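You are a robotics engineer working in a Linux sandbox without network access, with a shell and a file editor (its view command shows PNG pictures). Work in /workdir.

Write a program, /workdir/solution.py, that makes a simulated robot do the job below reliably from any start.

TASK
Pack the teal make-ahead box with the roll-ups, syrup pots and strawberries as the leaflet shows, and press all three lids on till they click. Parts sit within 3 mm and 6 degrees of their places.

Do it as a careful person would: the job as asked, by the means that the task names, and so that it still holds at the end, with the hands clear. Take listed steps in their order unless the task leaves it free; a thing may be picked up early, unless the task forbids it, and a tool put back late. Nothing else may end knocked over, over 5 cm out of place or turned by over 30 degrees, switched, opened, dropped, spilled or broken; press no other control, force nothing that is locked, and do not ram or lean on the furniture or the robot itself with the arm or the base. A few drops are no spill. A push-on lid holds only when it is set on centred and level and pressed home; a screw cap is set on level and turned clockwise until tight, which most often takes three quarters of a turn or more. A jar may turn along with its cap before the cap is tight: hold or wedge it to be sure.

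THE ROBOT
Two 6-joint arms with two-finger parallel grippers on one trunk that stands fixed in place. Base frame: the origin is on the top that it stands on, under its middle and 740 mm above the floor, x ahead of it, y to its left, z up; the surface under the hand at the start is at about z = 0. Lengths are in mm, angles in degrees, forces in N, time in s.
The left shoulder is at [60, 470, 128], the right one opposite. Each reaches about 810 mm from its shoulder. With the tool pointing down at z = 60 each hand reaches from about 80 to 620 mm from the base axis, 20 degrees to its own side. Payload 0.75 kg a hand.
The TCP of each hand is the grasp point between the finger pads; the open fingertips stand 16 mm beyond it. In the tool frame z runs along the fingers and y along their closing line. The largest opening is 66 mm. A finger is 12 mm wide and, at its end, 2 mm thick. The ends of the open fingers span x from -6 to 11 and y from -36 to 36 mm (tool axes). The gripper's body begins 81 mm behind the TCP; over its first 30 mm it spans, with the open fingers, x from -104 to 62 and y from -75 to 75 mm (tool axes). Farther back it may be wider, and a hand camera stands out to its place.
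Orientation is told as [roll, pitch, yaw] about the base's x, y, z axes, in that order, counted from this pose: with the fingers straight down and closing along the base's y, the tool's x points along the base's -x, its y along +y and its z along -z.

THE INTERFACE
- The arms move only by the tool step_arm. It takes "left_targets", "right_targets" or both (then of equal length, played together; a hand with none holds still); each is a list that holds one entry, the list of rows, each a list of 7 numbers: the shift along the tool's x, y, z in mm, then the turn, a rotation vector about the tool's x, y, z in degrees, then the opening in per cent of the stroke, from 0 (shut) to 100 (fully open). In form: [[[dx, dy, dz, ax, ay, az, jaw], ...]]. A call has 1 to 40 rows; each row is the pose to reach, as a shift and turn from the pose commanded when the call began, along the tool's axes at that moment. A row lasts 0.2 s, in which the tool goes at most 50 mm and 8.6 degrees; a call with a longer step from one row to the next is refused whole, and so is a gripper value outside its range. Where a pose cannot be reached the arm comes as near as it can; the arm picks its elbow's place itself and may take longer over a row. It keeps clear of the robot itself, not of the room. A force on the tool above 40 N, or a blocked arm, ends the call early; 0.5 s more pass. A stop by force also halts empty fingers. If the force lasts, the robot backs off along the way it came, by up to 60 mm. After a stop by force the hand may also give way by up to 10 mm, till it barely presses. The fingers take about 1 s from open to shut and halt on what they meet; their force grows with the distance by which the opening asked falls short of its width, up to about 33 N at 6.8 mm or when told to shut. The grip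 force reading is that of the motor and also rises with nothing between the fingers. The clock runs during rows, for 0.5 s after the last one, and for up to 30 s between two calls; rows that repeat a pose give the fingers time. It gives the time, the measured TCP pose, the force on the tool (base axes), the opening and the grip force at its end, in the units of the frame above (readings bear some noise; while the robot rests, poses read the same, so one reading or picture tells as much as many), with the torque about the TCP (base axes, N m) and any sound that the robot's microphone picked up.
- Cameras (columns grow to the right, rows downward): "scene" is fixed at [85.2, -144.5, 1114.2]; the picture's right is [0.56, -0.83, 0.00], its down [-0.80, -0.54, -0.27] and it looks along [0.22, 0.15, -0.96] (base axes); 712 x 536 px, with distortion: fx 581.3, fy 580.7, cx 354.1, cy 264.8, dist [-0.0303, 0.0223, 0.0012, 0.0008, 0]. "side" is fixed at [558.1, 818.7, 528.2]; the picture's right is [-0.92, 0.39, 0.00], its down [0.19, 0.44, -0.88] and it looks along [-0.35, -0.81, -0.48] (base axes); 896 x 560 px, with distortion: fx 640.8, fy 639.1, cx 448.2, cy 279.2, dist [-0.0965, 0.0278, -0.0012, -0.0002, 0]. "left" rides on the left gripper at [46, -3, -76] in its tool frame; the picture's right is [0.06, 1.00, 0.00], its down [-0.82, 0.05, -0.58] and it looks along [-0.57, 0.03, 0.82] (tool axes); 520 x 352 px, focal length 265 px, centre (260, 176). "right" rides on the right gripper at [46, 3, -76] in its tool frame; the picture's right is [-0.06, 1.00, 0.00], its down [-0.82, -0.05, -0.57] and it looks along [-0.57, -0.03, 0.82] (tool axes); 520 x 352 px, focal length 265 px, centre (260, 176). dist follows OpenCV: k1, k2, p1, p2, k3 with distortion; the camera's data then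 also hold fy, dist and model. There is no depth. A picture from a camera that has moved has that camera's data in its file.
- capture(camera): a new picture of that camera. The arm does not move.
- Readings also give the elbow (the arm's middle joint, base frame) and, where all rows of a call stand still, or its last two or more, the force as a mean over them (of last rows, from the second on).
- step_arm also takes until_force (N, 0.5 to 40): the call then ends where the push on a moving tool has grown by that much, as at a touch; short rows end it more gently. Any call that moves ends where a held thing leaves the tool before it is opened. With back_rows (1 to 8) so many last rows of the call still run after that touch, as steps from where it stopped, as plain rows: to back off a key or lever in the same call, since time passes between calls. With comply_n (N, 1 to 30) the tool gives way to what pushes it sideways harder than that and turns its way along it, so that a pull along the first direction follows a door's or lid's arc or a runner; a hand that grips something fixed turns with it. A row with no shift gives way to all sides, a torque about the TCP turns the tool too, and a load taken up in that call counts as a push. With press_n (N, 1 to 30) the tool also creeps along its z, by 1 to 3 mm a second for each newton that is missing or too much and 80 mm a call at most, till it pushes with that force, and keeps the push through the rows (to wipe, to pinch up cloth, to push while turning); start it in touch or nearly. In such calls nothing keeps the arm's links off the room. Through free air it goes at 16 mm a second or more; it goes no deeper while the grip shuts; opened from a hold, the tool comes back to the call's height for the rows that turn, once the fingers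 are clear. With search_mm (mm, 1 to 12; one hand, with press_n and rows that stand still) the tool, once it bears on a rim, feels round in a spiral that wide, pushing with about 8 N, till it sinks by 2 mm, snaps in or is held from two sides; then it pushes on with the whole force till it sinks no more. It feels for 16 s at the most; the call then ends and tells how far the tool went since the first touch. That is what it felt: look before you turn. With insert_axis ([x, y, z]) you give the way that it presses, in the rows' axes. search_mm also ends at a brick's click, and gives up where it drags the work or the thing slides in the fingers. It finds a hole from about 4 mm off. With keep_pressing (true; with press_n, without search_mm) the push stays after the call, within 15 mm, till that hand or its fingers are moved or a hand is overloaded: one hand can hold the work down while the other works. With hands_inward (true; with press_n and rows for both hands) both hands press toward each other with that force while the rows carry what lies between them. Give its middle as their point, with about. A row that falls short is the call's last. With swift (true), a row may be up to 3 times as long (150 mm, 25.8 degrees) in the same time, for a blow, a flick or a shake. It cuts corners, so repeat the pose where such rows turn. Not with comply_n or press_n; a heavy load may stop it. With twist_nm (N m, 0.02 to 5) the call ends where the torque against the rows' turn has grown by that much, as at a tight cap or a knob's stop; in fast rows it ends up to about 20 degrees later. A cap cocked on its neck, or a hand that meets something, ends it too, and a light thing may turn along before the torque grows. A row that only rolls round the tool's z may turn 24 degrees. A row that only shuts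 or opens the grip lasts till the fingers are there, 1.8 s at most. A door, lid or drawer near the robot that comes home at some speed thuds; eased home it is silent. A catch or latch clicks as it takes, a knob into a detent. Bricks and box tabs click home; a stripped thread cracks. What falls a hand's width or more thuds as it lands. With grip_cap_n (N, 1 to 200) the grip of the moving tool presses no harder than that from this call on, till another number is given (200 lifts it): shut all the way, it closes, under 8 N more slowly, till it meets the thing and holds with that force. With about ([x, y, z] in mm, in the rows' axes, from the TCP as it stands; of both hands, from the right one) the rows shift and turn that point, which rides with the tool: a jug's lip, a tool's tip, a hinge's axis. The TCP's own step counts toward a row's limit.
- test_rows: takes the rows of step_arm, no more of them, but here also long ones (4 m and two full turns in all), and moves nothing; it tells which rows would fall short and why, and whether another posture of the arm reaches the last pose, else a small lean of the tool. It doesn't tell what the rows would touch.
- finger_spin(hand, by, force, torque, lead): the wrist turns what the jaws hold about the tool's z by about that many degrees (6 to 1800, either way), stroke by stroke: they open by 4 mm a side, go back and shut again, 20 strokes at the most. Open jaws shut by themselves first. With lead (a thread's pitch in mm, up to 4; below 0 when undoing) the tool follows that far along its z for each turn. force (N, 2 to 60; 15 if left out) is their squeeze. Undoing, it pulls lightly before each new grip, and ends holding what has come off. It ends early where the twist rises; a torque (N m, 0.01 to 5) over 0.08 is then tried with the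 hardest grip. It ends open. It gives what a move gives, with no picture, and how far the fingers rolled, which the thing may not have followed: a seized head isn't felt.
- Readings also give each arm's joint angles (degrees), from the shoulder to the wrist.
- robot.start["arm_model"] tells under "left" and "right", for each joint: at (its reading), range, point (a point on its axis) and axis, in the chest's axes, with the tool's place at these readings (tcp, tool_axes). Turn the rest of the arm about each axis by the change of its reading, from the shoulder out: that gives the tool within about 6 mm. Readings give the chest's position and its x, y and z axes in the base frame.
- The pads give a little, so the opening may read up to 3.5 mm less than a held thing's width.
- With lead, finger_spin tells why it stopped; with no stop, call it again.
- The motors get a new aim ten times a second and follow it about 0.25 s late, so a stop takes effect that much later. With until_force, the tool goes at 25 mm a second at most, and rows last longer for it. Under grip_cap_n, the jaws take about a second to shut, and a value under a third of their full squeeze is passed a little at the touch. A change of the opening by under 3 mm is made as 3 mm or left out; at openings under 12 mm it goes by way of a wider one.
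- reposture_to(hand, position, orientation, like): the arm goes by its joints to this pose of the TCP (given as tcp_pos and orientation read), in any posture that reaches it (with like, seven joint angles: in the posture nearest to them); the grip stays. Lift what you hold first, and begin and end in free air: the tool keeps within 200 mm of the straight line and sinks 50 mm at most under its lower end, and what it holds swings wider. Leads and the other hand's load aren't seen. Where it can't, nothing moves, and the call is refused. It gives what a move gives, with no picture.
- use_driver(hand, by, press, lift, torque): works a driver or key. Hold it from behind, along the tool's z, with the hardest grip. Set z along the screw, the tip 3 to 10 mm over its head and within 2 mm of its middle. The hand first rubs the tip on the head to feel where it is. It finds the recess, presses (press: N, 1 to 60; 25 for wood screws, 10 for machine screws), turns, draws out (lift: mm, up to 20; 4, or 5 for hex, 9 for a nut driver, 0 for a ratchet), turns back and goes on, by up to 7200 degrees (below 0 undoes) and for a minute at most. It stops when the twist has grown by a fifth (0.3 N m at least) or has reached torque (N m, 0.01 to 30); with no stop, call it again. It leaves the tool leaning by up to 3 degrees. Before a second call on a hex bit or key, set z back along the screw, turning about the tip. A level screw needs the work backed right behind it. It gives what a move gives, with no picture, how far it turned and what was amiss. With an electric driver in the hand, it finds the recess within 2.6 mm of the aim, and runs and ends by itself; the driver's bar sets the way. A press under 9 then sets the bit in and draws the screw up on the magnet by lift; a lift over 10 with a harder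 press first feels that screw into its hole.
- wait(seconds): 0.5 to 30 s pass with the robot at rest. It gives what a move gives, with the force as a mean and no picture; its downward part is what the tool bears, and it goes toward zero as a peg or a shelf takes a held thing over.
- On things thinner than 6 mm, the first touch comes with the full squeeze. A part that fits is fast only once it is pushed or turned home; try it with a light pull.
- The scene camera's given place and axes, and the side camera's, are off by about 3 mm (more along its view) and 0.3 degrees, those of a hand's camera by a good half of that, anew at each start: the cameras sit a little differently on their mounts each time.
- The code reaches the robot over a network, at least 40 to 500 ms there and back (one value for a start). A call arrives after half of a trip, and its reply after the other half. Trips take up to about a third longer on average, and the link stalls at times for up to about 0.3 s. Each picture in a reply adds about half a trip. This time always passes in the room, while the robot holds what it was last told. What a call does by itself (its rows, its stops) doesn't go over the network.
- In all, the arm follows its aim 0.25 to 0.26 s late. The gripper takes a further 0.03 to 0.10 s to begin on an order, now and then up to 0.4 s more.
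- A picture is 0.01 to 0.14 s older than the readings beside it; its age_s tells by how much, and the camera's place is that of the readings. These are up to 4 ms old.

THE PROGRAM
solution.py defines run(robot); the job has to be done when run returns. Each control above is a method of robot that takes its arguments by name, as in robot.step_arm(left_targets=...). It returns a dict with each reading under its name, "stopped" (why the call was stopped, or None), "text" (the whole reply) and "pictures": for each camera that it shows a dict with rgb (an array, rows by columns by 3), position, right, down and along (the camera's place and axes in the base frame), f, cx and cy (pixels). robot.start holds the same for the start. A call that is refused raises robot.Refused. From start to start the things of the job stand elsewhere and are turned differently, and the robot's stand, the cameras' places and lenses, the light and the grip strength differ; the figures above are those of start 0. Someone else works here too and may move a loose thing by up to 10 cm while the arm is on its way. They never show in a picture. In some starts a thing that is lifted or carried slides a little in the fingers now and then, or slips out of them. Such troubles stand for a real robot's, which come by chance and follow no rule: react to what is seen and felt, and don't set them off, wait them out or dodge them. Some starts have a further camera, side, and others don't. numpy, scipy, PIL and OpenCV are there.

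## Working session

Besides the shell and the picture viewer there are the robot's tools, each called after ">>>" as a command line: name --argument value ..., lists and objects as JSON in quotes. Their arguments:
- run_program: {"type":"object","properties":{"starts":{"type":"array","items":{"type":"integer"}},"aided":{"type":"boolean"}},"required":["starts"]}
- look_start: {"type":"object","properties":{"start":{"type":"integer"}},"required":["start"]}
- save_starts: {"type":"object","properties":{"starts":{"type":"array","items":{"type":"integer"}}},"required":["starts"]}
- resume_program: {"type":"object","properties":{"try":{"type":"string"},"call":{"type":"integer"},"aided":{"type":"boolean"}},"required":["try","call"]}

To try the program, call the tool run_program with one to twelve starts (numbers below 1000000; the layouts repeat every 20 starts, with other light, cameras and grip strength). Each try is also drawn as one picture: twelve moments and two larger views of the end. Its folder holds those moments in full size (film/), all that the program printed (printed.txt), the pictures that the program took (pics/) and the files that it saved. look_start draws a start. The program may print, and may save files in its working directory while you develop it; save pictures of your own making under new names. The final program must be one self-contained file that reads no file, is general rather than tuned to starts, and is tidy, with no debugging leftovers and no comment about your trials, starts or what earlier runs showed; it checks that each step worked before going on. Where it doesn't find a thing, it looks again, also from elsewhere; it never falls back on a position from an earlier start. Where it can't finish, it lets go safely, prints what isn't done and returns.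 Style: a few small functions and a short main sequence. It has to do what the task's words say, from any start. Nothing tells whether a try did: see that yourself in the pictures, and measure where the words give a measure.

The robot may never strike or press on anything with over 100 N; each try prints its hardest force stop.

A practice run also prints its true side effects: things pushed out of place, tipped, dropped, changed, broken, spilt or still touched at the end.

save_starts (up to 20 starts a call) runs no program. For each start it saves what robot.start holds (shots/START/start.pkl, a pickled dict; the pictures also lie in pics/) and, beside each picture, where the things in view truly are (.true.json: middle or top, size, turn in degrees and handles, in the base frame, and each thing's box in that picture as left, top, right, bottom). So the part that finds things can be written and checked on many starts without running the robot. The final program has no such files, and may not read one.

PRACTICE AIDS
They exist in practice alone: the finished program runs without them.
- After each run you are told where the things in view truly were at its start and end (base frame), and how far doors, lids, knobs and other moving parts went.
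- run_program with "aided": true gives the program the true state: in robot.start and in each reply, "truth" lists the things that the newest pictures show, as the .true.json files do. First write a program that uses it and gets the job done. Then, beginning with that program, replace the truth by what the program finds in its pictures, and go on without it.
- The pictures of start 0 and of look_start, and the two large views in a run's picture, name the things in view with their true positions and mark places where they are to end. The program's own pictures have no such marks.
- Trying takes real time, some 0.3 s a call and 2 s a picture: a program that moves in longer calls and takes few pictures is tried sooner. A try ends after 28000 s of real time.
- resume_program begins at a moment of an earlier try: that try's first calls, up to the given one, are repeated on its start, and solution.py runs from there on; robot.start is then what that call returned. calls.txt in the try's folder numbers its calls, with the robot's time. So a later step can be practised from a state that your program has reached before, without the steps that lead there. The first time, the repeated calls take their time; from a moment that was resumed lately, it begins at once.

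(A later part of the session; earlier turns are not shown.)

```bash
cd /workdir; cat dev/src/g_job.py
```

```text
# ---------------------------------------------------------------- finding

STATIONS = [(x, y, 10) for x, n in ((120, 2), (260, 3), (400, 3)) for y in 150 * np.arange(-n, n + 1)]
VIEWS = [(40, 42, 290), (0, 55, 350), (-36, 55, 350), (-40, 42, 290)]     # swerve, slant and distance


def visit(room, arm, target, *view):
    """Points a hand's camera at a target as well as it can, the other hand being out of the way."""
    other, tool = room.other(arm), arm.overview(target, *view)
    if apart(other.pose, tool) < 280:
        other.park()
    arm.jaw = STROKE
    if arm.strain(tool) < 1.3:
        with suppress(Setback):
            arm.travel(tool)


def spot(room, thing, target, swerves=(0,)):
    """Looks for a thing round a point, with the free hand that gets there best and as much broadside on as it can."""
    arm = min(room.free_arms(), key=lambda arm: arm.strain(arm.overview(target)))
    slants = [abs(wrap(heading(arm.overview(target, swerve)) - heading(thing.place()), 180)) for swerve in swerves]
    visit(room, arm, target, swerves[np.argmax(slants)])
    return room.look(arm.side, thing)[thing]


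def whereabouts(room, thing):
    """Points at which to seek a lost thing: its last place, those that the scene camera hints at, the whole table."""
    last = (*thing.place()[:2, 3], 10)
    if thing.place()[2, 3] > -50:
        yield last
    for arm in room.arms.values():
        arm.park()
    hints = [sighting.place for sighting in room.sightings(room.capture("scene"), thing)[:3]]
    thing.hunches = thing.hunches[:1] + hints
    yield from (hint[:3, 3] for hint in hints)
    yield from sorted(STATIONS, key=lambda station: norm(np.subtract(station, last)))


def confirm(room, thing):
    """Seeks a thing that has just been sighted afresh from another side, till two looks agree or it is gone."""
    for swerves in ((40, -40), (15, -15), (40, -40)):
        first = thing.place()
        thing.hunches = [] if thing.perched else [first]
        thing.lose()
        if not spot(room, thing, first[:3, 3], swerves) or apart(first, thing.place()) < 40:
            return


def find(room, thing):
    """Seeks a thing if it is lost."""
    for arm in room.arms.values():
        load = room.load(arm)
        if load and not thing.known and not room.look(room.other(arm).side, thing)[thing] and load.kind is LID:
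            put_back(room, arm)
    targets = whereabouts(room, thing)
    while not thing.known:
        target = next(targets, None)
        if target is None:
            raise Stuck(f"the {thing.kind.name} is nowhere to be seen")
        if spot(room, thing, target):
            confirm(room, thing)


def calibrate(room, arm):
    """Looks at the box from several sides, till each of them agrees with the others."""
    agreed = 0
    for view in VIEWS * 3:
        find(room, room.box)
        visit(room, arm, carried(room.box.place(), (0, 0, 30)), *view)
        agreed = agreed + 1 if room.calibrate_arm(arm) else 1
        if agreed == len(VIEWS):
            return


def check_find(room, thing):
    """Has a find from above borne out from near by, and a plate also broadside on, which shows where it ends."""
    if thing.known and thing.kind.plate:
        thing.loosen(variances(10, 0, 0, 0, 0, 0))
    if thing.known and (thing.rough or thing.kind.plate):
        if not spot(room, thing, thing.place()[:3, 3], (50, -50) if thing.kind.plate else (0,)):
            thing.lose()


def survey(room):
    """Finds the things from above, calibrates the arms, and checks each find."""
    for arm in room.arms.values():
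        arm.park()
        room.calibrate_mount(arm.side)
    room.look("scene", *room.things)
    for arm in room.arms.values():
        calibrate(room, arm)
        visit(room, arm, room.box.place()[:3, 3] + np.multiply(SHOULDERS[arm.side], (0, 0.65, 0)))
        room.look(arm.side)
        arm.park()
    for thing in room.things:
        if thing.kind is not TRAY:
            check_find(room, thing)
            find(room, thing)


# ---------------------------------------------------------------- planning

CLEAR = 80                # at this height the fingertips pass over everything
CARRY = 100               # how high the underside of a carried thing is


@dataclass(eq=False)
class Seat:
    """Where a part belongs, on the part in the seat base or else on the table."""

    kind: Kind
    base: object
    pose: np.ndarray
    meet: float           # from this far above it, the part may touch something
    drop: float = -1      # this far above it, the part is let go
    shy: float = 0        # how much higher than elsewhere the fingers take it here
    hop: float = 2.5      # how far above it the part is let go after such a shift
    play: float = 3       # how far it may lie off sideways
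    stress: tuple = (1, 1)  # how much a miss along x and along y counts
    snaps: bool = False
    thing: Thing = None
    lead: tuple = (0, 0)  # how far it is aimed off, against the misses so far
    tries: int = 0
    done: bool = False

    def leeway(self):
        """Half of the way from a loose base to its own place."""
        loose = self.base and self.base.drop > 0
        return (self.base.place() - self.base.thing.place())[:2, 3] / 2 if loose else np.zeros(2)

    def place(self):
        """Its pose in the room; where its base lies off its own place, it meets that halfway."""
        if not self.base:
            return self.pose
        return level(*self.leeway()) @ upright(self.base.thing.place(), 0) @ self.pose

    def bases(self):
        return [*self.base.bases(), self.base.thing] if self.base else []

    def jostle(self):
        """Allows for what it stands on having been nudged."""
        for base in self.bases():
            base.loosen(base.kind.doubt(0.8, 0, 0))

    def tool(self, turn, height=0):
        """The pose of the tool that holds the part here."""
        return self.place() @ level(*self.lead, height, turn) @ inv(self.thing.pose)

    def offset(self):
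        """How far the part is off: sideways, upward at its highest end, and in angle."""
        kind, T = self.kind, inv(self.place()) @ self.thing.place()
        cosine = max(min(level(yaw=turn)[:3, k] @ T[:3, k] for k in kind.axes) for turn in kind.turns)
        ends = kind.shape.bounds[-1, :2] * (1, 2 in kind.axes)
        angle = np.degrees(np.arccos(min(cosine, 1)))
        aside = abs(T[:2, 3]) + abs(self.leeway() @ self.place()[:2, :2])
        return np.array([norm(aside * self.stress), T[2, 3] + abs(T[2, :2]) @ ends, angle])

    def aim_off(self):
        """Makes up for a small miss the next time."""
        miss = (inv(self.place()) @ self.thing.place())[:2, 3] * np.minimum(self.stress, 1) ** 2
        if norm(miss) < 4:
            self.lead = np.clip(self.lead - 0.6 * miss, -2, 2)

    def filled(self, margin=0):
        return (self.offset() < np.add((self.play, 3.5, 4.5), np.multiply((0.2, 0, 0.3), self.tries)) + margin).all()

    def nearly_filled(self):
        return self.drop > 0 and (self.offset() < (15, 4, 35)).all()

    def upset(self):
        """Whether the empty box has been moved well away, or a part is gone or, lying loose, has been nudged."""
        if not self.base:
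            return self.done and not self.thing.bears() and not self.filled(15)
        return self.done and not (self.thing.known and (self.drop < 0 or self.filled(0.5)))


def free_spot(room):
    """The place for the box, clear of other things, where both hands reach it best."""
    slab = Shape([BOX.shape.bounds], 8)
    spots = [level(x, y, 0, -90) for x, y in product(range(175, 330, 5), range(-65, 130, 5))]
    spots.sort(key=lambda spot: apart(spot, level(195, 5)))
    return next((spot for spot in spots if room.clearance(slab, spot, room.box) > 12), upright(room.box.place(), 0))


def elbow_room(room, thing, tool, jaw):
    """How near the hand comes to the neighbours of a thing."""
    return room.clearance(hand_shape(round(jaw)), tool, thing)


def jaw_for(room, thing, tool):
    """The widest opening round a thing that its neighbours allow."""
    jaws = np.minimum(thing.kind.girth(inv(thing.place()) @ tool) + np.array([16, 12, 9, 6, 4]), STROKE)
    gaps = np.array([elbow_room(room, thing, tool, jaw) for jaw in jaws])
    return jaws[np.argmax(gaps >= min(2, gaps.max() - 0.3))]


def awkwardness(room, arm, thing, tool, girth):
    strain = max(arm.strain(tool), arm.strain(raised(tool, CARRY)))
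    if strain > 1.3:
        return 10 * strain
    gaps = np.array([elbow_room(room, thing, tool, girth + more) for more in (-2, 7)])
    return strain ** 4 + (np.maximum(5 - gaps, 0) ** 2).sum() / 60


def swerve_cost(arm, A, B):
    """A small cost for how far the wrist rolls between two tool poses."""
    return abs(joint_angles(arm.side, A)[5] - joint_angles(arm.side, B)[5]) / 1500


def options(room, thing, goal, fishing):
    """The cost of each arm and grip for taking a part from where it is to a goal."""
    for arm, grip in product(room.free_arms(), thing.kind.grips(fishing)):
        grips, girth = [level(yaw=turn) @ grip for turn in thing.kind.turns], thing.kind.girth(grip)
        ends = [(awkwardness(room, arm, thing, goal @ grip, girth), goal @ grip) for grip in grips]
        ends = sorted(ends, key=lambda end: end[0])[:4]
        for grip in grips:
            tool = upright(thing.place()) @ grip
            cost = min(cost + swerve_cost(arm, tool, end) for cost, end in ends)
            cost += awkwardness(room, arm, thing, tool, girth)
            cost += apart(tool, arm.pose) / 2000 + swerve_cost(arm, arm.pose, tool) / 2
            cost += 0.3 * sum(norm(twist(inv(tool) @ failed) * (3, 3, 3, 1, 1, 1)) < 20 for failed in thing.tried)
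            off_centre = thing.kind.soft and abs(carried(grip, PAD)[0]) > 5
            yield cost + 0.2 * norm(grip[:2, 2]) + 0.15 * off_centre, arm, grip


def plan(room, seat):
    """The best arm and grip, and whether they take the part to its seat or only out of a corner of the box."""
    thing = seat.thing
    plans = [(*option, True) for option in options(room, thing, seat.place(), False)]
    if thing.parent and thing.origin is not None and seat.offset()[0] > 4:
        plans += [(cost + 2, *way, False) for cost, *way in options(room, thing, thing.origin, True)]
    return min(plans, key=lambda option: option[0])[1:]


# ---------------------------------------------------------------- handling

def backed(tool, height):
    """The tool drawn back along its axis till its tips are at least this high."""
    return tool @ pose((0, 0, max(0, height - carried(tool, PAD)[2]) / tool[2, 2]))


def above(thing, grip, height):
    """The pose of the open hand that looks at a thing on its way to a grip."""
    return backed(upright(thing.place()) @ grip, height) @ pose((thing.kind.peek, 0, 0))


def watch(room, arm, seat, busy=None):
    """Posts a hand where it sees a seat from the side; parks it if it holds something or would be in the way."""
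    target, out = (*seat.place()[:2, 3], 50), np.sign(SHOULDERS[arm.side][1])
    post = min((arm.viewpoint(target, -yaw * out, 55, 350) for yaw in (110, 118, 126)),
               key=lambda tool: max(arm.strain(tool), 1.1))
    if room.load(arm) or arm.strain(post) > 1.3 or busy is not None and apart(post, busy) < 150:
        arm.park()
    elif norm(arm.miss(post)) > 25:
        arm.jaw = STROKE
        arm.travel(post)


def inspect(room, arm, seat, verdict=None):
    """Measures a part at its seat with the hand over it and with the other one.

    Tells whether the part is seen, plainly missing (False) or neither, counting in an earlier verdict.
    """
    part, bases = seat.thing, seat.bases()
    near = room.look(arm.side, *bases, part)
    far = room.look(room.other(arm).side, *bases, *[part] * (part.held() or not near.get(part)))
    verdict = either(verdict, near.get(part), far.get(part))
    if part.held():
        feel(arm, part)
        verdict = either(verdict, room.measure(room.shots[arm.side], part))
        if verdict is False or part.pose[2, 2] > -0.82:
            give_up_hold(room, arm)
    hidden = part.kind is LID and room.box.covers(part.place())
    insist(room.box, hidden or either(near.get(room.box), far.get(room.box)) is not False)
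    return verdict


def either(*verdicts):
    return max((verdict for verdict in verdicts if verdict is not None), default=None)


def insist(thing, there):
    if not there:
        thing.lose()
        raise Setback(f"the {thing.kind.name} is not where it was")


def feel(arm, thing):
    if not thing.kind.fills(arm.opening):
        raise Setback(f"the {thing.kind.name} is not between the fingers")


def approach(room, arm, seat, grip):
    """Brings the open hand over a part and measures it, from high and from low."""
    thing = seat.thing
    thing.tried.append(upright(thing.place()) @ grip)
    hover = backed(thing.tried[-1], thing.span_z()[1] + 85)
    watch(room, room.other(arm), seat, hover)
    arm.jaw = STROKE
    arm.travel(min(hover @ pose((35, 0, 0)), hover, key=lambda tool: max(arm.strain(tool), 0.9)))
    verdict = room.look(arm.side, *thing.ancestors(), thing)[thing]
    insist(thing, verdict or thing.parent)
    arm.move(above(thing, grip, max(CLEAR, thing.span_z()[1] + 18)))
    if thing.parent:
        insist(thing, inspect(room, arm, seat, verdict) is not False)
    else:
        insist(thing, room.look(arm.side, thing)[thing])


def grasp(room, arm, thing, grip):
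    """Closes the hand on the thing below it."""
    kind, tool = thing.kind, upright(thing.place()) @ grip
    arm.set_jaw(jaw_for(room, thing, tool))
    arm.move(above(thing, grip, thing.span_z()[1] + 5), pace=8, until_force=15)
    insist(thing, room.look(arm.side, thing)[thing] is not False)
    tool = upright(thing.place()) @ grip
    arm.move(tool, pace=5, touch=True, until_force=15)
    if norm(arm.miss(tool)) > 4.5:
        raise Setback(f"the fingers do not get round the {kind.name}")
    arm.set_jaw(0, grip_cap_n=kind.squeeze)
    insist(thing, kind.fills(arm.opening))
    if thing.origin is None or not thing.parent:
        thing.origin = upright(thing.place())
    thing.hold(arm, grip)


def pick_up(room, arm, thing, grip):
    grasp(room, arm, thing, grip)
    arm.move(raised(arm.pose, 25), pace=6, touch=True)
    feel(arm, thing)
    room.look(arm.side, thing)


def wiggle(arm, goal, radius):
    """Circles the tips round a goal, by the wrist alone."""
    angles = np.arange(1, 13) * np.pi / 5
    sizes = np.degrees(radius / 240) * np.r_[0.5, np.ones(9), 0.5, 0]
    turns = sizes[:, None] * np.c_[np.sin(angles), np.cos(angles), 2 * np.sin(1.5 * angles)]
    arm.move(*[goal @ pose((0, 0, -WRIST)) @ pose(turn=turn) @ pose((0, 0, WRIST)) for turn in turns], touch=True)


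def carry(room, arm, seat):
    """Brings the part in a hand just over its seat; gives the turn in which it will go in."""
    thing = seat.thing
    turn = min(seat.kind.turns, key=lambda turn: awkwardness(room, arm, thing, seat.tool(turn), seat.kind.width)
               + swerve_cost(arm, arm.pose, seat.tool(turn)))
    top = CARRY - seat.pose[2, 3] - seat.kind.bottom
    arm.move(raised(arm.pose, max(0, CARRY - thing.span_z()[0])), pace=10, touch=True)
    aside = [220 * np.sign(SHOULDERS[arm.side][1])] * (seat.kind is LID)    # the lid will hide the box
    for y in [*aside, 0]:
        arm.move(level(y=y) @ seat.tool(turn, top), pace=15)
        watch(room, room.other(arm), seat)
        inspect(room, arm, seat)
    thing.hunches = [seat.place() @ level(yaw=turn)]
    for height in (seat.meet + 14, seat.meet + 4):
        arm.move(seat.tool(turn, min(height, top)), pace=6)
    inspect(room, arm, seat)
    return turn


def lower(room, arm, seat, turn, height):
    """Takes the part in a hand down to a height over its seat, wiggling it if it catches."""
    for radius in (0, 1, 1.8, 2.6, 3.4):
        goal = seat.tool(turn, height)
        if apart(goal, arm.within_reach(goal)) > 5:
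            give_up_hold(room, arm)
        if radius:
            wiggle(arm, goal, radius)
        else:
            arm.move(goal, pace=3, touch=True)
        arm.steer(goal)
        if height > seat.meet:
            return
        if radius or height > seat.meet - 6.5 or height == seat.drop > 0:
            seat.jostle()
            inspect(room, arm, seat)
        if not seat.base or seat.offset()[1] < max(height, 1.5) + 1.5 + 1.5 * seat.tries:
            return
    raise Setback(f"the {seat.kind.name} does not go in")


def insert(room, arm, seat):
    """Takes the part in a hand to its seat and lowers it in, in steps too short to push hard."""
    seat.tries = min(seat.tries + 1, 4)
    turn = carry(room, arm, seat)
    for height in [seat.meet + 2, *np.arange(seat.meet - 5.5, seat.drop + 1, -7), seat.drop]:
        lower(room, arm, seat, turn, height)
        if seat.drop < 0 and height < seat.meet and seat.offset()[0] > seat.play + 0.5 + 0.5 * seat.tries:
            raise Setback(f"the {seat.kind.name} goes in beside its slot")
    if seat.drop > 0:
        arm.settle(seat.tool(turn, seat.drop))
    leave(room, arm, seat)


def open_up(arm, jaw):
    """Opens the fingers; if they wedge themselves between ribs, shuts them and opens them a little higher up."""
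    low = arm.pose
    arm.set_jaw(jaw)
    if arm.opening < arm.jaw - 2:
        arm.move(low @ pose((0, 0, -13)), pace=8, touch=True)
    if arm.opening < arm.jaw - 2:
        arm.move(low, pace=3, touch=True)
        arm.set_jaw(0)
        arm.move(raised(low, 5), pace=3, touch=True)
        arm.set_jaw(jaw)


def let_go(room, arm, thing, z, base=None):
    """Opens the fingers round a thing, which settles at about the height z, and draws them back."""
    open_up(arm, jaw_for(room, thing, arm.pose))
    doubt = BOX.doubt(3, 0.3, 0.15) if thing is room.box else thing.kind.doubt(1.2, 0.8, 0.8)
    thing.rest(upright(thing.place(), z), doubt, base)
    arm.move(backed(arm.pose, max(CLEAR, thing.span_z()[1] + 18)), pace=8, touch=True)


def leave(room, arm, seat):
    let_go(room, arm, seat.thing, seat.pose[2, 3], seat.base and seat.base.thing)
    seat.jostle()


def shift(room, arm, seat, grip):
    """Moves a part that lies loose in its seat to its place."""
    if seat.tries > 1:
        seat.aim_off()
    seat.tries = min(seat.tries + 1, 4)
    grasp(room, arm, seat.thing, raised(grip, seat.shy))
    turn = min(seat.kind.turns, key=lambda turn: abs(wrap(heading(seat.tool(turn)) - heading(arm.pose))))
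    arm.move(raised(arm.pose, 3.5), seat.tool(turn, 3.5), pace=2, touch=True)
    seat.jostle()
    inspect(room, arm, seat)
    arm.settle(seat.tool(turn, seat.hop))
    leave(room, arm, seat)


def put_back(room, arm):
    """Sets what a hand holds down where it lay outside the box."""
    thing = room.load(arm)
    height = arm.pose[2, 3] + CARRY - thing.span_z()[0]
    arm.travel(thing.origin @ inv(thing.pose), height, pace=10, touch=True)
    let_go(room, arm, thing, thing.origin[2, 3])


def give_up_hold(room, arm):
    """Puts back a part that has tipped in the fingers, so that it can be taken afresh."""
    name = room.load(arm).kind.name
    put_back(room, arm)
    raise Setback(f"the {name} has tipped in the fingers")


def press(room, arm, seat):
    """Presses on the middle of a lid with the shut fingers, harder and harder till it clicks."""
    lid = seat.thing
    tools = [level(*carried(lid.place(), (0, 0, lid.kind.top)), yaw) @ DOWN @ pose(-np.array(PAD)) for yaw in ROUND]
    tool = min(tools, key=lambda tool: max(arm.strain(tool), 0.7) + swerve_cost(arm, arm.pose, tool)
               - elbow_room(room, lid, tool, 8) / 50)
    arm.set_jaw(8, grip_cap_n=200)
    arm.move(backed(tool, lid.span_z()[1] + 40))
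    if arm.opening > 11:
        raise Setback("the fingers do not shut")
    arm.move(raised(tool, 4), pace=6)
    arm.move(raised(tool, -3), pace=3, touch=True)
    for force in (20, 26, 30):
        if not arm.clicked:
            arm.send([arm.aim] * 25, press_n=force)
    arm.draw_back(80)
    seat.jostle()
    return arm.clicked


def recover(room):
    """After a setback: notes what has left the fingers, and draws low hands back."""
    for arm in [*room.arms.values()] * 2:
        thing = room.load(arm)
        with suppress(Setback):
            if thing and thing.kind.fills(arm.opening):
                arm.set_jaw(0)
            if thing and not thing.kind.fills(arm.opening):
                thing.lose()
            if carried(arm.pose, PAD)[2] < CLEAR + 15:
                if arm.jaw == 0 and not room.load(arm):
                    open_up(arm, arm.opening + 9)
                arm.draw_back(70)


def attempt(room, seat):
    """Takes the next step toward filling a seat."""
    thing = seat.thing
    find(room, thing)
    if thing.held():
        return insert(room, thing.parent, seat)
    arm, grip, direct = plan(room, seat)
    approach(room, arm, seat, grip)
    if seat.filled():
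        seat.done = not seat.snaps or room.clicked()
        if seat.done or press(room, arm, seat):
            return
        arm, grip, direct = plan(room, seat)
        approach(room, arm, seat, grip)
    if direct and seat.nearly_filled():
        return shift(room, arm, seat, grip)
    pick_up(room, arm, thing, grip)
    return insert(room, arm, seat) if direct else put_back(room, arm)


def fill(room, seat, taken):
    """Gets a part that isn't taken into a seat, trying again after setbacks."""
    spare = [thing for thing in room.things if thing.kind is seat.kind and thing not in taken]
    seat.thing = seat.thing or min(spare, key=lambda thing: (not thing.known, apart(thing.place(), seat.place())))
    seat.done = False
    for arm in room.arms.values():
        arm.clicked = False
    for _ in range(14):
        try:
            find(room, room.box)
            if seat.base and seat.base.upset():
                fill(room, seat.base, taken)
            attempt(room, seat)
        except Setback as trouble:
            print("Setback:", trouble)
            recover(room)
        if seat.done:
            seat.thing.tried, seat.lead = [], (0, 0)
            return
    raise Stuck(f"the {seat.kind.name} could not be put in place")


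# ---------------------------------------------------------------- the job

def leaflet():
    """The seats in the leaflet's order."""
    box = Seat(BOX, None, level(), 10, play=15)
    rack = Seat(RACK, box, level(-54.4, 0.3, 4.3), 51.7, drop=2.5, shy=2.5, play=1, stress=(0.7, 1.1))
    firm_side = pose(turn=(-4, 0, 0))    # set down leaning this way, a strawberry does not roll over
    pots = [Seat(POT, box, level(83, y, 4.4), 6.6) for y in (47, -47)]
    return [box, Seat(LONG, box, level(8, 0, 4, 90), 38.5, play=2),
            Seat(SHORT, box, level(61.1, 0, 4), 38.5, play=2), rack,
            *[Seat(ROLL, rack, level(0, y, 20.5), 9, drop=3, shy=3, play=2, stress=(1, 0.5)) for y in CRADLES],
            *pots, *[Seat(CAP, pot, level(z=30.8), 6.2, snaps=True) for pot in pots],
            *[Seat(BERRY, box, level(36.1, y, 4, 90) @ firm_side, 9, drop=3.6, shy=6, hop=1.5, play=2)
              for y in (47, -47)],
            Seat(LID, box, level(z=49), 7, play=6, snaps=True)]


def review(room, seats):
    """Measures what lies in the box once more, with each hand from above."""
    parts, verdicts = [seat for seat in seats if seat.base and seat.done], []
    for arm in room.arms.values():
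        visit(room, arm, carried(room.box.place(), (0, 0, 30)), 0, 20, 240)
        verdicts.append(room.look(arm.side, room.box, *[seat.thing for seat in parts if seat.drop > 0]))
    for seat in parts:
        if seat.kind is not POT and either(*[seen.get(seat.thing) for seen in verdicts]) is False:
            seat.thing.lose()


def finish(room):
    """Sets down whatever is still held, and parks the hands."""
    for arm in room.arms.values():
        try:
            if room.load(arm):
                put_back(room, arm)
            arm.park()
        except Setback as trouble:
            print("Setback:", trouble)


def run(robot):
    room, seats = Room(robot), leaflet()
    try:
        survey(room)
        seats[0].pose = free_spot(room)
        for seat in seats:
            if seat.kind is LID:
                review(room, seats)
            for due in [*filter(Seat.upset, seats), seat]:
                fill(room, due, [other.thing for other in seats])
    except (Setback, Stuck) as trouble:
        print("Stopped:", trouble)
    finish(room)
    undone = [seat.kind.name for seat in seats if not seat.done]
    print("Not done: " + ", ".join(undone) if undone else "The box is packed and its three lids have clicked.")
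```

```bash
cd /workdir; cat dev/src/e_arm.py
```

```text
# ---------------------------------------------------------------- the arms

SHOULDERS = {"left": (60, 470, 128), "right": (60, -470, 128)}
JOINTS = [((0, 0, 0), 2), ((0, 0, 0), 1), ((59.55, 0, 300), 1),
          ((0, 0, 200), 2), ((0, 0, 100), 1), ((0, 0, 104.8), 2)]
MASSES = [(0.8, (0, 0, 0)), (0.8, (20, 0, 210)), (0.32, (0, 0, 105)),
          (0.41, (0, 0, 50)), (0.12, (0, 0, 45)), (0.8, (10, 0, 0))]
SAG = np.array([0, 0.14, 0.13, 0.4, 0.4, 0])    # degrees for each N m
WRIST = 199.8             # from the wrist's middle to the TCP
REACH = 604               # from the shoulder to the wrist's middle
ELBOW = 33                # how far the elbow may swing out beyond the shoulder, where a wall may stand
STROKE = 66
ARM_DOUBT = variances(1.5, 1.5, 1.5, 3, 2, 2.5, 0.05, 0.08, 0.2, 2, 1.5, 1.8)


class Setback(Exception):
    """A step went wrong and may be tried again."""


class Stuck(Exception):
    """The job cannot go on."""


def joint_frames(side, angles):
    """The frames of the six joints, and last that of the tool."""
    frames = [pose(SHOULDERS[side])]
    for angle, (offset, axis) in zip(angles, JOINTS):
        frames.append(frames[-1] @ pose(offset, np.eye(3)[axis] * angle))
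    return frames[1:] + [frames[-1] @ pose((0, 0, 95))]


def wrist_of(side, tool):
    return tool[:3, 3] - WRIST * tool[:3, 2] - SHOULDERS[side]


def elbow_swing(wrist):
    """About how far the elbow swings outward when the wrist is at x + iy from the shoulder."""
    return (300 - abs(wrist)) * abs(wrist.imag) / abs(wrist)


def joint_angles(side, tool):
    wrist = wrist_of(side, tool)
    upper, fore, crank = np.hypot(59.55, 300), 300, np.arctan2(59.55, 300)
    bend = np.arccos(np.clip((wrist @ wrist - upper ** 2 - fore ** 2) / (2 * upper * fore), -1, 1))
    waist = np.arctan2(wrist[1], wrist[0])
    shoulder = (np.arctan2(norm(wrist[:2]), wrist[2]) - crank
                - np.arctan2(fore * np.sin(bend), upper + fore * np.cos(bend)))
    forearm = Rotation.from_euler("ZY", [waist, shoulder + bend + crank]).as_matrix()
    hand = Rotation.from_matrix(forearm.T @ tool[:3, :3]).as_euler("ZYZ")
    return np.degrees([waist, shoulder, bend + crank, *hand])


def gravity_torques(frames):
    centres = np.array([carried(frame, centre) for frame, (_, centre) in zip(frames, MASSES)])
    weights = np.outer([mass for mass, _ in MASSES], (0, 0, -9.81e-3))
    return np.array([frames[j][:3, axis] @ np.cross(centres[j:] - frames[j][:3, 3], weights[j:]).sum(0)
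                     for j, (_, axis) in enumerate(JOINTS)])


class Arm(Link):
    """An arm whose link is its tool's true pose.

    Its errors are six joint offsets, three joints' sag under gravity and its base's shift.
    It commands each joint ahead of its goal by what friction will hold back.
    """

    def __init__(self, robot, side, belief):
        self.robot, self.side = robot, side
        self.errors = np.r_[np.zeros(6), -0.06, -0.08, -0.2, np.zeros(3)]
        super().__init__(belief, None, ARM_DOUBT)
        self.read(robot.start)
        self.mount = inv(self.read_pose) @ View(robot.start["pictures"][side]).told_pose
        self.aim, self.jaw, self.clicked = self.read_pose, STROKE, False
        self.way = np.zeros(6)                      # how each joint turned last, from -1 to 1
        self.friction = np.array([0.1, 0.25, 0.42, 0.16, 0.22, 0.18])
        self.lag_doubt = np.array([variances(1, s) for s in (0.04, 0.25, 0.15, 0.05, 0.06, 0.05)])

    def read(self, reply):
        turn = Rotation.from_euler("xyz", reply[self.side + "_orientation"], degrees=True)
        self.opening = reply[self.side + "_opening"]
        self.take_reading(pose(reply[self.side + "_tcp_pos"], turn.as_rotvec(degrees=True)) @ DOWN)

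    def take_reading(self, tool):
        self.read_pose, self.angles = tool, joint_angles(self.side, tool)
        self.torques = gravity_torques(joint_frames(self.side, self.angles))
        self.correct(0)

    def bias(self, torques):
        return self.errors[:6] + np.r_[0, self.errors[6:9], 0, 0] * torques

    def correct(self, step):
        self.errors = self.errors + step
        self.frames = joint_frames(self.side, self.angles + self.bias(self.torques))
        self.pose = pose(self.errors[9:]) @ self.frames[-1]

    def own_slopes(self):
        back = inv(self.frames[-1])
        turns = np.array([adjoint(back @ frame)[:, 3 + axis]
                          for frame, (_, axis) in zip(self.frames, JOINTS)]).T
        return np.c_[turns, (turns * self.torques)[:, 1:4], adjoint(back)[:, :3]]

    def readings_for(self, tool):
        """The joint readings at which the tool truly has this pose, and the torques there."""
        angles = joint_angles(self.side, pose(-self.errors[9:]) @ tool)
        torques = gravity_torques(joint_frames(self.side, angles))
        return angles - self.bias(torques), torques

    def strain(self, tool):
        """Grows as a pose comes nearer to the arm's limits, the trunk or a side wall; 1 is too near."""
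        angles = self.readings_for(tool)[0]
        frames, shoulder = joint_frames(self.side, angles), SHOULDERS[self.side]
        knuckles = carried(frames[-1], block((-28, 28), (-58, 58), [-50]))
        limits = [(norm(wrist_of(self.side, tool)) - 400) / 200,
                  (170 - norm((knuckles - shoulder)[:, :2], axis=1).min()) / 66,
                  (105 - norm(carried(tool, HAND_SKIN)[:, :2], axis=1).min()) / 50,
                  (abs(frames[2][1, 3]) - abs(shoulder[1])) / ELBOW,
                  (abs(angles[0]) - 60) / 60, (angles[4] - 60) / 62, abs(angles[3]) / 150, abs(angles[5]) / 168]
        return norm(np.maximum(limits, 0), 12)

    def within_reach(self, tool):
        wrist = wrist_of(self.side, tool)
        return pose(wrist * min(0, REACH / norm(wrist) - 1)) @ tool

    def lead(self, torques):
        return self.way * (self.friction + [0, 0.07 * abs(torques[1]), 0, 0, 0, 0]) - SAG * torques

    def learn_lag(self, travel):
        """After a free move: corrects the friction and what the robot is taken to aim at."""
        aimed = joint_angles(self.side, self.aim)
        for j, miss in enumerate(aimed - self.angles - self.lead(self.torques)):
            doubt, slopes = self.lag_doubt[j], np.array([1, self.way[j]])
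            doubt[0, 0] += 0.12 ** 2 + (0.12 * min(travel / 200, 1)) ** 2 + 25 * (abs(miss) > 1.2)
            gain = doubt @ slopes / (slopes @ doubt @ slopes + 0.2 ** 2)
            doubt -= np.outer(gain, slopes @ doubt)
            aimed[j] -= gain[0] * miss
            self.friction[j] += gain[1] * miss
        self.aim = joint_frames(self.side, aimed)[-1]

    def route(self, goals, pace):
        """Tool poses through the goals, with the wrist swinging round the shoulder and rolling the way it can."""
        here, poses = self.pose, []
        for goal in goals:
            spin = wrap(heading(goal) - heading(here))
            a, b = joint_angles(self.side, here), joint_angles(self.side, goal)
            spin += 360 * np.round(((b[0] - b[5]) - (a[0] - a[5]) - spin) / 360)
            lean = twist(inv(level(yaw=spin) @ here) @ goal)[3:]
            shift = goal[:3, 3] - here[:3, 3]
            first, last = (complex(*wrist_of(self.side, T)[:2]) for T in (here, goal))
            n = int(max(norm(shift) / pace, (abs(spin) + norm(lean)) / 6)) + 1
            for part in np.arange(1, n + 1) / n:
                between = level(yaw=spin * part) @ here @ pose(turn=lean * part)
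                between[2, 3] = here[2, 3] + shift[2] * part
                wrist = first ** (1 - part) * last ** part
                while elbow_swing(wrist) > max(ELBOW, elbow_swing(first), elbow_swing(last)) + 1:
                    wrist *= 1.01
                between[:2, 3] += (wrist.real, wrist.imag) - wrist_of(self.side, between)[:2]
                poses.append(between)
            here = goal
        return poses

    def send(self, aims, **options):
        """Commands these poses one after the other, in as many calls as it takes."""
        steps, aims = [], [self.within_reach(aim) for aim in aims]
        for last, aim in zip([self.aim] + aims, aims):
            step = twist(inv(last) @ aim)
            n = int(max(norm(step[:3]) / 48, norm(step[3:]) / 8.3)) + 1
            steps += [nudged(last, step * k / n) for k in range(1, n + 1)]
        for k in range(0, len(steps), 40):
            rows = [[*twist(inv(self.aim) @ aim).tolist(), 100 * self.jaw / STROKE] for aim in steps[k:k + 40]]
            try:
                reply = self.robot.step_arm(**{self.side + "_targets": [rows]}, **options)
            except self.robot.Refused as reason:
                raise Setback(reason) from reason
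            self.read(reply)
            heard = str(reply.get("heard"))
            self.clicked = "pop" not in heard and (self.clicked or "snap" in heard or "click" in heard)
            self.aim = self.read_pose if reply["stopped"] else steps[k:k + 40][-1]
            if reply["stopped"]:
                self.lag_doubt[:, 0, 0] += 1
                raise Setback(reply["stopped"])

    def move(self, *goals, pace=30, touch=False, **options):
        """Takes the tool through these true poses; with touch, it may be held up on the way."""
        start, last, aims = self.pose, self.angles, []
        for tool in self.route(goals, pace):
            angles, torques = self.readings_for(tool)
            self.way, last = np.clip(self.way + (angles - last) / 0.1, -1, 1), angles
            aims.append(joint_frames(self.side, angles + self.lead(torques))[-1])
        self.send(aims + aims[-1:], **options)
        travel = norm(twist(inv(start) @ self.pose) * (1, 1, 1, 2, 2, 2))
        self.loosen(variances(*[0.02] * 6, 0, 0, 0, 0.1, 0.1, 0.1) * travel / 100)
        if not touch:
            self.learn_lag(travel)

    def miss(self, goal):
        return self.pose[:3, 3] - goal[:3, 3]

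    def steer(self, goal):
        """After a move in touch: makes up for a sideways miss in the moves to come."""
        self.aim = pose(0.7 * np.clip(self.miss(goal), -4, 4) * (1, 1, 0)) @ self.aim

    def settle(self, goal):
        """Creeps through free air to within a millimetre of a pose."""
        for _ in range(3):
            if norm(self.miss(goal) * (1, 1, 0.5)) > 1:
                self.move(goal, pace=3)

    def travel(self, goal, height=100, **options):
        """Goes to a pose, crossing the table no lower than this height."""
        z = max(height, min(self.pose[2, 3], goal[2, 3]))
        self.move(*[raised(T, z - T[2, 3]) for T in (self.pose, goal) if T[2, 3] < z - 3], goal, **options)
        if norm(self.miss(goal)) > 6:
            self.move(goal, **options)
        if norm(self.miss(goal)) > 10:
            raise Setback(f"the {self.side} hand falls short")

    def draw_back(self, distance):
        """Backs out of a contact along the tool's axis, and finds out what the robot then aims at."""
        self.send([self.aim @ pose((0, 0, -distance * part / 6)) for part in (1, 2, 3, 4, 5, 6, 6)])
        self.way[1:3] = -1
        self.learn_lag(300)

    def set_jaw(self, jaw, **options):
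        self.jaw = float(np.clip(jaw, 0, STROKE))
        self.send([self.aim] * 2, **options)

    def viewpoint(self, target, yaw, slant, distance):
        """The tool pose whose camera looks at a point along the heading yaw, slant off the plumb line."""
        camera = level(*target, yaw) @ pose(turn=(0, -slant, 0)) @ pose((0, 0, distance))
        return camera @ pose(turn=(0, 23, 0)) @ DOWN @ pose(-self.mount[:3, 3])

    def overview(self, target, swerve=0, slant=30, distance=320):
        """An easy viewpoint on a point, about this far round from the line from the shoulder, and off side walls."""
        x, y, _ = np.subtract(target, SHOULDERS[self.side])
        yaws = np.degrees(np.arctan2(y, x)) + swerve + np.array([0, -30, 30, -70, 70, -110, 110, -145, 145])
        tools = [self.viewpoint(target, yaw, tilt, distance) for tilt in (slant, max(slant, 50)) for yaw in yaws]
        costs = [max(self.strain(tool), 0.8) + (abs(carried(tool, HAND_SKIN)[:, 1]).max() > 575) for tool in tools]
        return tools[np.argmin(costs + np.repeat((0, 0.25), len(yaws)))]

    def park(self):
        out = np.sign(SHOULDERS[self.side][1])
        self.travel(level(250, 490 * out, 250, -50 * out) @ DOWN)
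```

```bash
cd /workdir; cat dev/src/c_parts.py dev/src/d_belief.py
```

```text
# ---------------------------------------------------------------- the parts
# A part's origin is the middle of its underside, a roll-up's is on its axis.
# The box's x points to its pot end.

SIGNS = (-1, 1)
TRAY_FLOOR = 4.3
CRADLES = (64.15, -64.15, 26.1, -26.1)    # where the roll-ups lie across the rack


def box_solids():
    solids = wall(rounded(114.8, 93, 6.8, [(-3.2, 0), (0, 3.2), (0, 55.2), (-0.8, 56), (-2.2, 56),
                                           (-3, 55.2), (-3, 0.5)]))
    ring = wall(rounded(21.65, 21.65, 21.65, [(0, 1), (0, 10.9), (-2.15, 10.9), (-2.15, 1)], 4))
    for s in SIGNS:
        solids += [block((17, 58), (s * y - 1.43, s * y + 1.43), (1, 13)) for y in (20.55, 73.55)]
        solids += [block((56.6, 59.4), (s * 19.4, s * 74.7), (1, 13.01))]
        solids += [block((8.1 + k * 2.6, 8.1 + k * 5.45), (s * 83.3, s * 91), (1, 42.5)) for k in SIGNS]
        solids += [block((106, 113), (s * 2.6, s * 5.45), (1, 42.5))]
        solids += [piece + (83.2, s * 47, 0) for piece in ring]
    return solids + [block((-112.3, 112.3), (-90.5, 90.5), (0.6, 3))]


def divider_solids(half, ribs):
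    plate = np.r_[block((4.7 - half, half - 4.7), (-2, 2), [0]), block((-half, half), (-2, 2), (4.7, 46))]
    return [plate] + [block((s * 2.6, s * 5.5), (-6, 6), (0.2, 38.5)) for s in SIGNS if ribs]


def rack_solids():
    solids = [block((-54, 54), (-86, 86), (0, 3)), block((-29.8, 29.8), (-1.8, 1.8), (1, 40))]
    for s in SIGNS:
        for k in SIGNS:
            solids += [block((s * 50.9, s * 53.9), (k * 12, k * 79), (1, 12))]
            solids += [block((s * 31.2, s * 36.9), (k * y - 1.85, k * y + 1.85), (1, 15))
                       for y in (10.5, 41.65, 48.6, 79.7)]
    return solids


def roll_solids():
    profile = [(10.7, -47.6), (12.8, -44.8), (12.8, 44.8), (10.7, 47.6)]
    return [lathe(profile)[:, [2, 0, 1]]]


def pot_solids():
    collar = rounded(21.4, 21.4, 21.4, [(0, 26.5), (0, 33), (-1.9, 33), (-1.9, 26.5)], 6)
    return [lathe([(18.3, 0), (19.4, 26.6)])] + wall(collar)


def berry_solids():
    profile = [(7.4, -18.5), (11.1, -17.5), (15.1, -12), (16.6, -5), (15.4, 2), (13.2, 9), (9.7, 16),
               (5.6, 22), (1.5, 23.6)]
    lying = level(-0.95, -0.3, 14.2, -9.3) @ pose(turn=(0, 24.2, 0))
    return [carried(lying, lathe(profile, 24)[:, [2, 0, 1]])]


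def handle_solids():
    return [np.vstack(rounded(34.8, 7.8, 2, [(0, 12), (0, 25.3), (-1.7, 27)], 2))]


def tray_solids():
    rim = [(-1, 0), (0, 3), (0, 9.5), (-1, 10.5), (-2.5, 10.5), (-3.5, 9.5), (-4, 0.2)]
    return wall(rounded(160, 155, 14, rim)) + [np.vstack(rounded(158, 153, 12, [(0, 0.1), (0, TRAY_FLOOR)]))]


def both_fingers(finger, opening):
    return [(np.array(finger) + (0, opening / 2, 0)) * (1, s, 1) for s in SIGNS]


PAD = (3, 0, 16)          # the middle of the fingertips, in the tool's frame
FINGER_OUTLINE = [(8.75, 0, 16), (-1.5, 0, 16), (23.2, 36.7, -60), (-29.85, 7.9, -62)]
FINGER = np.r_[block((-1.5, 8.75), (0, 1.5), [16]), block((-18, 18), (1, 18.5), [-24]),
               block((-28, 29), (2.5, 26), [-48]), block((-22, 22), (3, 26), [-78])]
HAND = [block((-22, 22), (-75, 75), (-105, -78.5)), block((-35, 25), (-30, 30), (-240, -100)),
        block((-104, -30), (-32, 32), (-150, -101))]
CAMERA = block((30, 70), (-24, 24), (-100, -62))
HAND_SKIN = Shape(HAND + [CAMERA], 25).points


@lru_cache
def hand_shape(opening):
    """The hand with the space between its fingers, in which nothing else may stand."""
    fingers = both_fingers(FINGER, opening)
    between = np.minimum(0.98 * np.vstack(fingers), (np.inf, np.inf, 8))
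    return Shape([*fingers, between, *HAND, CAMERA], 5)


def contrast(more, less, gain):
    """A tint that tells how much the colour channels 'more' outweigh the channels 'less'."""
    def tint(colours):
        a, b = colours[..., more].mean(-1), colours[..., less].mean(-1)
        return gain * (a - b) / (a + b + 20)
    return tint


def teal(colours):
    return np.clip(contrast([1, 2], [0], 5)(colours), -0.1, 1)


def white(colours):
    return np.log(colours.min(-1) + 20)


def bright(colours):
    return 2 * white(colours)


def golden(colours):
    red, green, blue = np.moveaxis(colours, -1, 0)
    hue = (green - blue) / (abs(red - blue) + 3) + 0.3 * blue / (red + 5)
    return np.clip(np.minimum(WARM(colours), 7.5 * (hue - 0.45)), -0.3, 2)


def yellow(colours):
    red, green, blue = np.moveaxis(colours, -1, 0)
    return np.clip(4 * np.minimum(2 * green - red - blue, red - blue) / (green + 20), -0.1, 2.5)


def black(colours):
    return np.clip((110 - colours.max(-1)) / 50, 0, 1)


WARM, COOL, RED = contrast([0], [2], 2.5), contrast([2], [0], 4), contrast([0], [1], 2.5)
TEAL_RANGE = ((160, 200), (0.36, 2), (20, 999))
WHITE_RANGE = ((-99, 999), (-1, 0.36), (105, 999))
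ROUND, HALVES = range(0, 360, 15), (0, 180)
SLANTS = list(product((0, -12, 12, -24, 24), (0, -12, 12)))


@dataclass(eq=False)
class Kind:
    """A kind of thing: how it looks, and how it is held."""

    name: str
    count: int
    solids: list
    tints: list               # functions of colour, one of which falls across its silhouette
    colours: list             # bounds of hue, saturation and value
    coloured: int = 1         # so many of the first solids show those colours
    rim: float = 0            # the radius of a round rim by which it is told sooner than by colour
    clear: tuple = ()         # further solids, which are milky and show no sure outline
    turns: tuple = HALVES     # the turns about z that leave it the same
    twins: tuple = (0,)       # the turns at which it looks much alike
    plate: bool = False       # it is a thin white plate, which any long bright edge resembles
    holds: tuple = ()         # x, y, z where the fingers may close on it, and the yaw of their closing line from y
    past: float = 0           # how far the fingertips go past that point
    peek: float = 0           # how far back the open hand has to stay for its camera to see the near end
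    width: float = 0          # between the fingers
    taper: float = 0          # how much narrower it is where they close across its x
    squeeze: float = 200      # N
    leans: tuple = ((0, 0),)  # how the tool may lean sideways and backward
    catches: tuple = ()       # further holds, good only for fishing it out of a corner
    soft: bool = False        # it flattens in the grip
    vague: float = 0          # the share by which its size may seem to differ
    swing: tuple = (0.3, 2.5, 0.3)  # how far it is apt to turn between the fingers, in the tool's axes
    axes: tuple = (0, 2)      # those of its axes whose direction can be seen

    def __post_init__(self):
        self.shape = Shape(self.solids)
        self.body = Shape([*self.solids, *self.clear]) if self.clear else self.shape
        self.bottom, self.top = self.body.bounds[[0, -1], 2]

    def doubt(self, shift, rise, tilt):
        """A covariance of its pose, with a yaw that moves its ends about as far as the shift."""
        yaw = 0 if self.turns is ROUND else np.degrees(0.8 * shift / abs(self.shape.bounds[:, :2]).max())
        return variances(shift, shift, rise, tilt, tilt, yaw + 0.1)

    def grips(self, fishing):
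        """The poses in which the tool can hold it, apart from those that its symmetry gives."""
        holds, leans = (self.catches, SLANTS) if fishing else (self.holds, self.leans)
        spins, tips = HALVES if len(self.turns) == 1 else [0], pose((-PAD[0], 0, self.past - PAD[2]))
        return [level(*hold) @ level(yaw=spin) @ pose(turn=(*lean, 0)) @ DOWN @ tips
                for hold, spin, lean in product(holds, spins, leans)]

    def girth(self, grip):
        """Its width between the fingers in this grip."""
        return self.width - self.taper * (1 - grip[0, 1] ** 2)

    def encloses(self, other, T):
        """Whether the middle of another kind of thing at T lies within its bounds."""
        middle, bounds = carried(T, other.shape.bounds.mean(0)), self.body.bounds
        return (abs(middle - bounds.mean(0)) < np.ptp(bounds, axis=0) / 2 + 2).all()

    def fills(self, opening):
        """Whether fingers that have shut to this opening hold it."""
        return max(1.5, self.width - self.taper - 10.5) < opening < self.width + 3


TRAY = Kind("tray", 2, tray_solids(), [COOL], [((-99, 999), (-1, 0.35), (35, 999))], coloured=16, twins=(0, 90))
BOX = Kind("box", 1, box_solids(), [teal], [TEAL_RANGE], coloured=16, turns=(0,), twins=HALVES, vague=0.006,
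           holds=[(-113.3, 0, 42, 90), (-14, 91.5, 42), (-14, -91.5, 42)], past=12, width=3, swing=(3, 3, 1))
LID = Kind("box lid", 1, handle_solids(), [teal], [TEAL_RANGE],
           clear=[block((-118.5, 118.5), (-96.5, 96.5), (0, 12))],
           holds=[(0, 0, 21)], past=4, width=15.6, leans=[(0, 0), (0, -14), (0, 14)])
RACK = Kind("rack", 1, rack_solids(), [WARM], [((17, 31), (0.5, 2), (90, 999))],
            holds=[(0, 0, 30)], past=10, width=3.6)
LONG = Kind("long divider", 1, divider_solids(88.5, True), [white], [WHITE_RANGE], plate=True,
            holds=[(0, 0, 32)], past=6, width=12, leans=[(0, 0), (0, -20), (0, 20)])
SHORT = Kind("short divider", 1, divider_solids(50, False), [white], [WHITE_RANGE], plate=True,
             holds=[(0, 0, 37)], past=10, width=4, leans=[(0, 0), (0, -20), (0, 20)])
ROLL = Kind("roll-up", 4, roll_solids(), [golden], [((27, 40), (0.56, 2), (40, 999))], axes=(0,),
            holds=[(0, 0, 0), (-9, 0, 1.5), (9, 0, 1.5)], past=5, peek=13, width=25.6, squeeze=1.5, soft=True,
            vague=0.015, leans=[(lean, 0) for lean in (0, -11, 11, -17, 17)])
CAP = Kind("pot lid", 2, [lathe([(24.1, 0), (24.1, 10.5)])], [yellow], [((39, 62), (0.52, 2), (60, 999))],
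           turns=ROUND, axes=(2,), holds=[(0, 0, 6)], past=3.5, width=48, squeeze=8,
           leans=[(0, 0), (0, 12), (0, 24)])
BERRY = Kind("strawberry", 2, berry_solids(), [RED], [((-15, 12), (0.5, 2), (30, 999))],
             turns=(0,), twins=range(0, 360, 30), axes=(0,),
             holds=[(0, 0, 11.2, 90)], past=6.5, width=43, taper=10, squeeze=5, swing=(1, 0, 1), vague=0.025,
             leans=list(product((0, -3.5, 3.5), (0, -10, 10))),
             catches=[(0, 0, 16, 90), *[(-4, 0, 17.5, yaw) for yaw in range(-60, 61, 20)]])
POT = Kind("syrup pot", 2, pot_solids(), [contrast([0], [1], 5), bright],
           [((8, 29), (0.25, 2), (40, 999)), WHITE_RANGE],     # glare may turn the syrup white
           rim=20, turns=ROUND, axes=(2,), holds=[(0, 0, 29.5)], past=7, width=42, squeeze=8,
           leans=[(0, 0), (0, -12)])
KINDS = [TRAY, BOX, LID, RACK, ROLL, CAP, BERRY, LONG, SHORT, POT]


# ---------------------------------------------------------------- what is where

class Belief:
    """A Kalman filter over the poses of cameras and things and the errors of the arms."""

    def __init__(self):
        self.links, self.doubt = [], np.zeros((0, 0))

    def add(self, link, doubt):
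        self.links.append(link)
        self.doubt = block_diag(self.doubt, doubt)
        return slice(len(self.doubt) - len(doubt), len(self.doubt))

    def between(self, camera, thing):
        """The thing's pose in the camera, its slopes in the filter's state, and its covariance."""
        place = thing.place()
        J = thing.slopes(place) - camera.slopes(place)
        T = inv(camera.place()) @ place
        shake = adjoint(inv(T)) @ variances(0.2, 0.2, 0.3, 0.05, 0.05, 0.05) @ adjoint(inv(T)).T
        misfit = variances(*[norm(T[:3, 3]) / 1200] * 3, 0.1, 0.1, 0.1)
        misfit[:3, :3] += np.outer(inv(T)[:3, 3], inv(T)[:3, 3]) * thing.vague ** 2
        return T, J, J @ self.doubt @ J.T + shake + misfit

    def update(self, camera, thing, fit):
        so_far = np.zeros(len(self.doubt))
        for _ in range(3):
            T, J, spread = self.between(camera, thing)
            gain = self.doubt @ J.T @ inv(np.eye(6) + fit.information @ spread)
            total = gain @ (fit.information @ (twist(inv(T) @ fit.pose) + J @ so_far) + fit.pull)
            for link in self.links:
                link.correct((total - so_far)[link.span])
            so_far = total
        self.doubt -= gain @ fit.information @ J @ self.doubt
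        self.doubt = (self.doubt + self.doubt.T) / 2


class Link:
    """A frame with an uncertain pose, fixed in the room or riding on a parent link."""

    def __init__(self, belief, T, doubt, parent=None, vague=0):
        self.belief, self.pose, self.parent, self.vague = belief, T, parent, vague
        self.span = belief.add(self, doubt)

    def place(self):
        return self.parent.place() @ self.pose if self.parent else self.pose

    def ancestors(self):
        return [self.parent, *self.parent.ancestors()] if self.parent else []

    def own_slopes(self):
        return np.eye(6)

    def slopes(self, frame):
        """How a frame that rides on this link moves with the filter's state."""
        J = self.parent.slopes(frame) if self.parent else np.zeros((6, len(self.belief.doubt)))
        J[:, self.span] = adjoint(inv(frame) @ self.place()) @ self.own_slopes()
        return J

    def correct(self, step):
        self.pose = nudged(self.pose, step)

    def loosen(self, doubt):
        self.belief.doubt[self.span, self.span] += doubt

    def restart(self, T, doubt, parent=None):
        self.pose, self.parent = T, parent
        self.belief.doubt[self.span] = self.belief.doubt[:, self.span] = 0
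        self.loosen(doubt)
```

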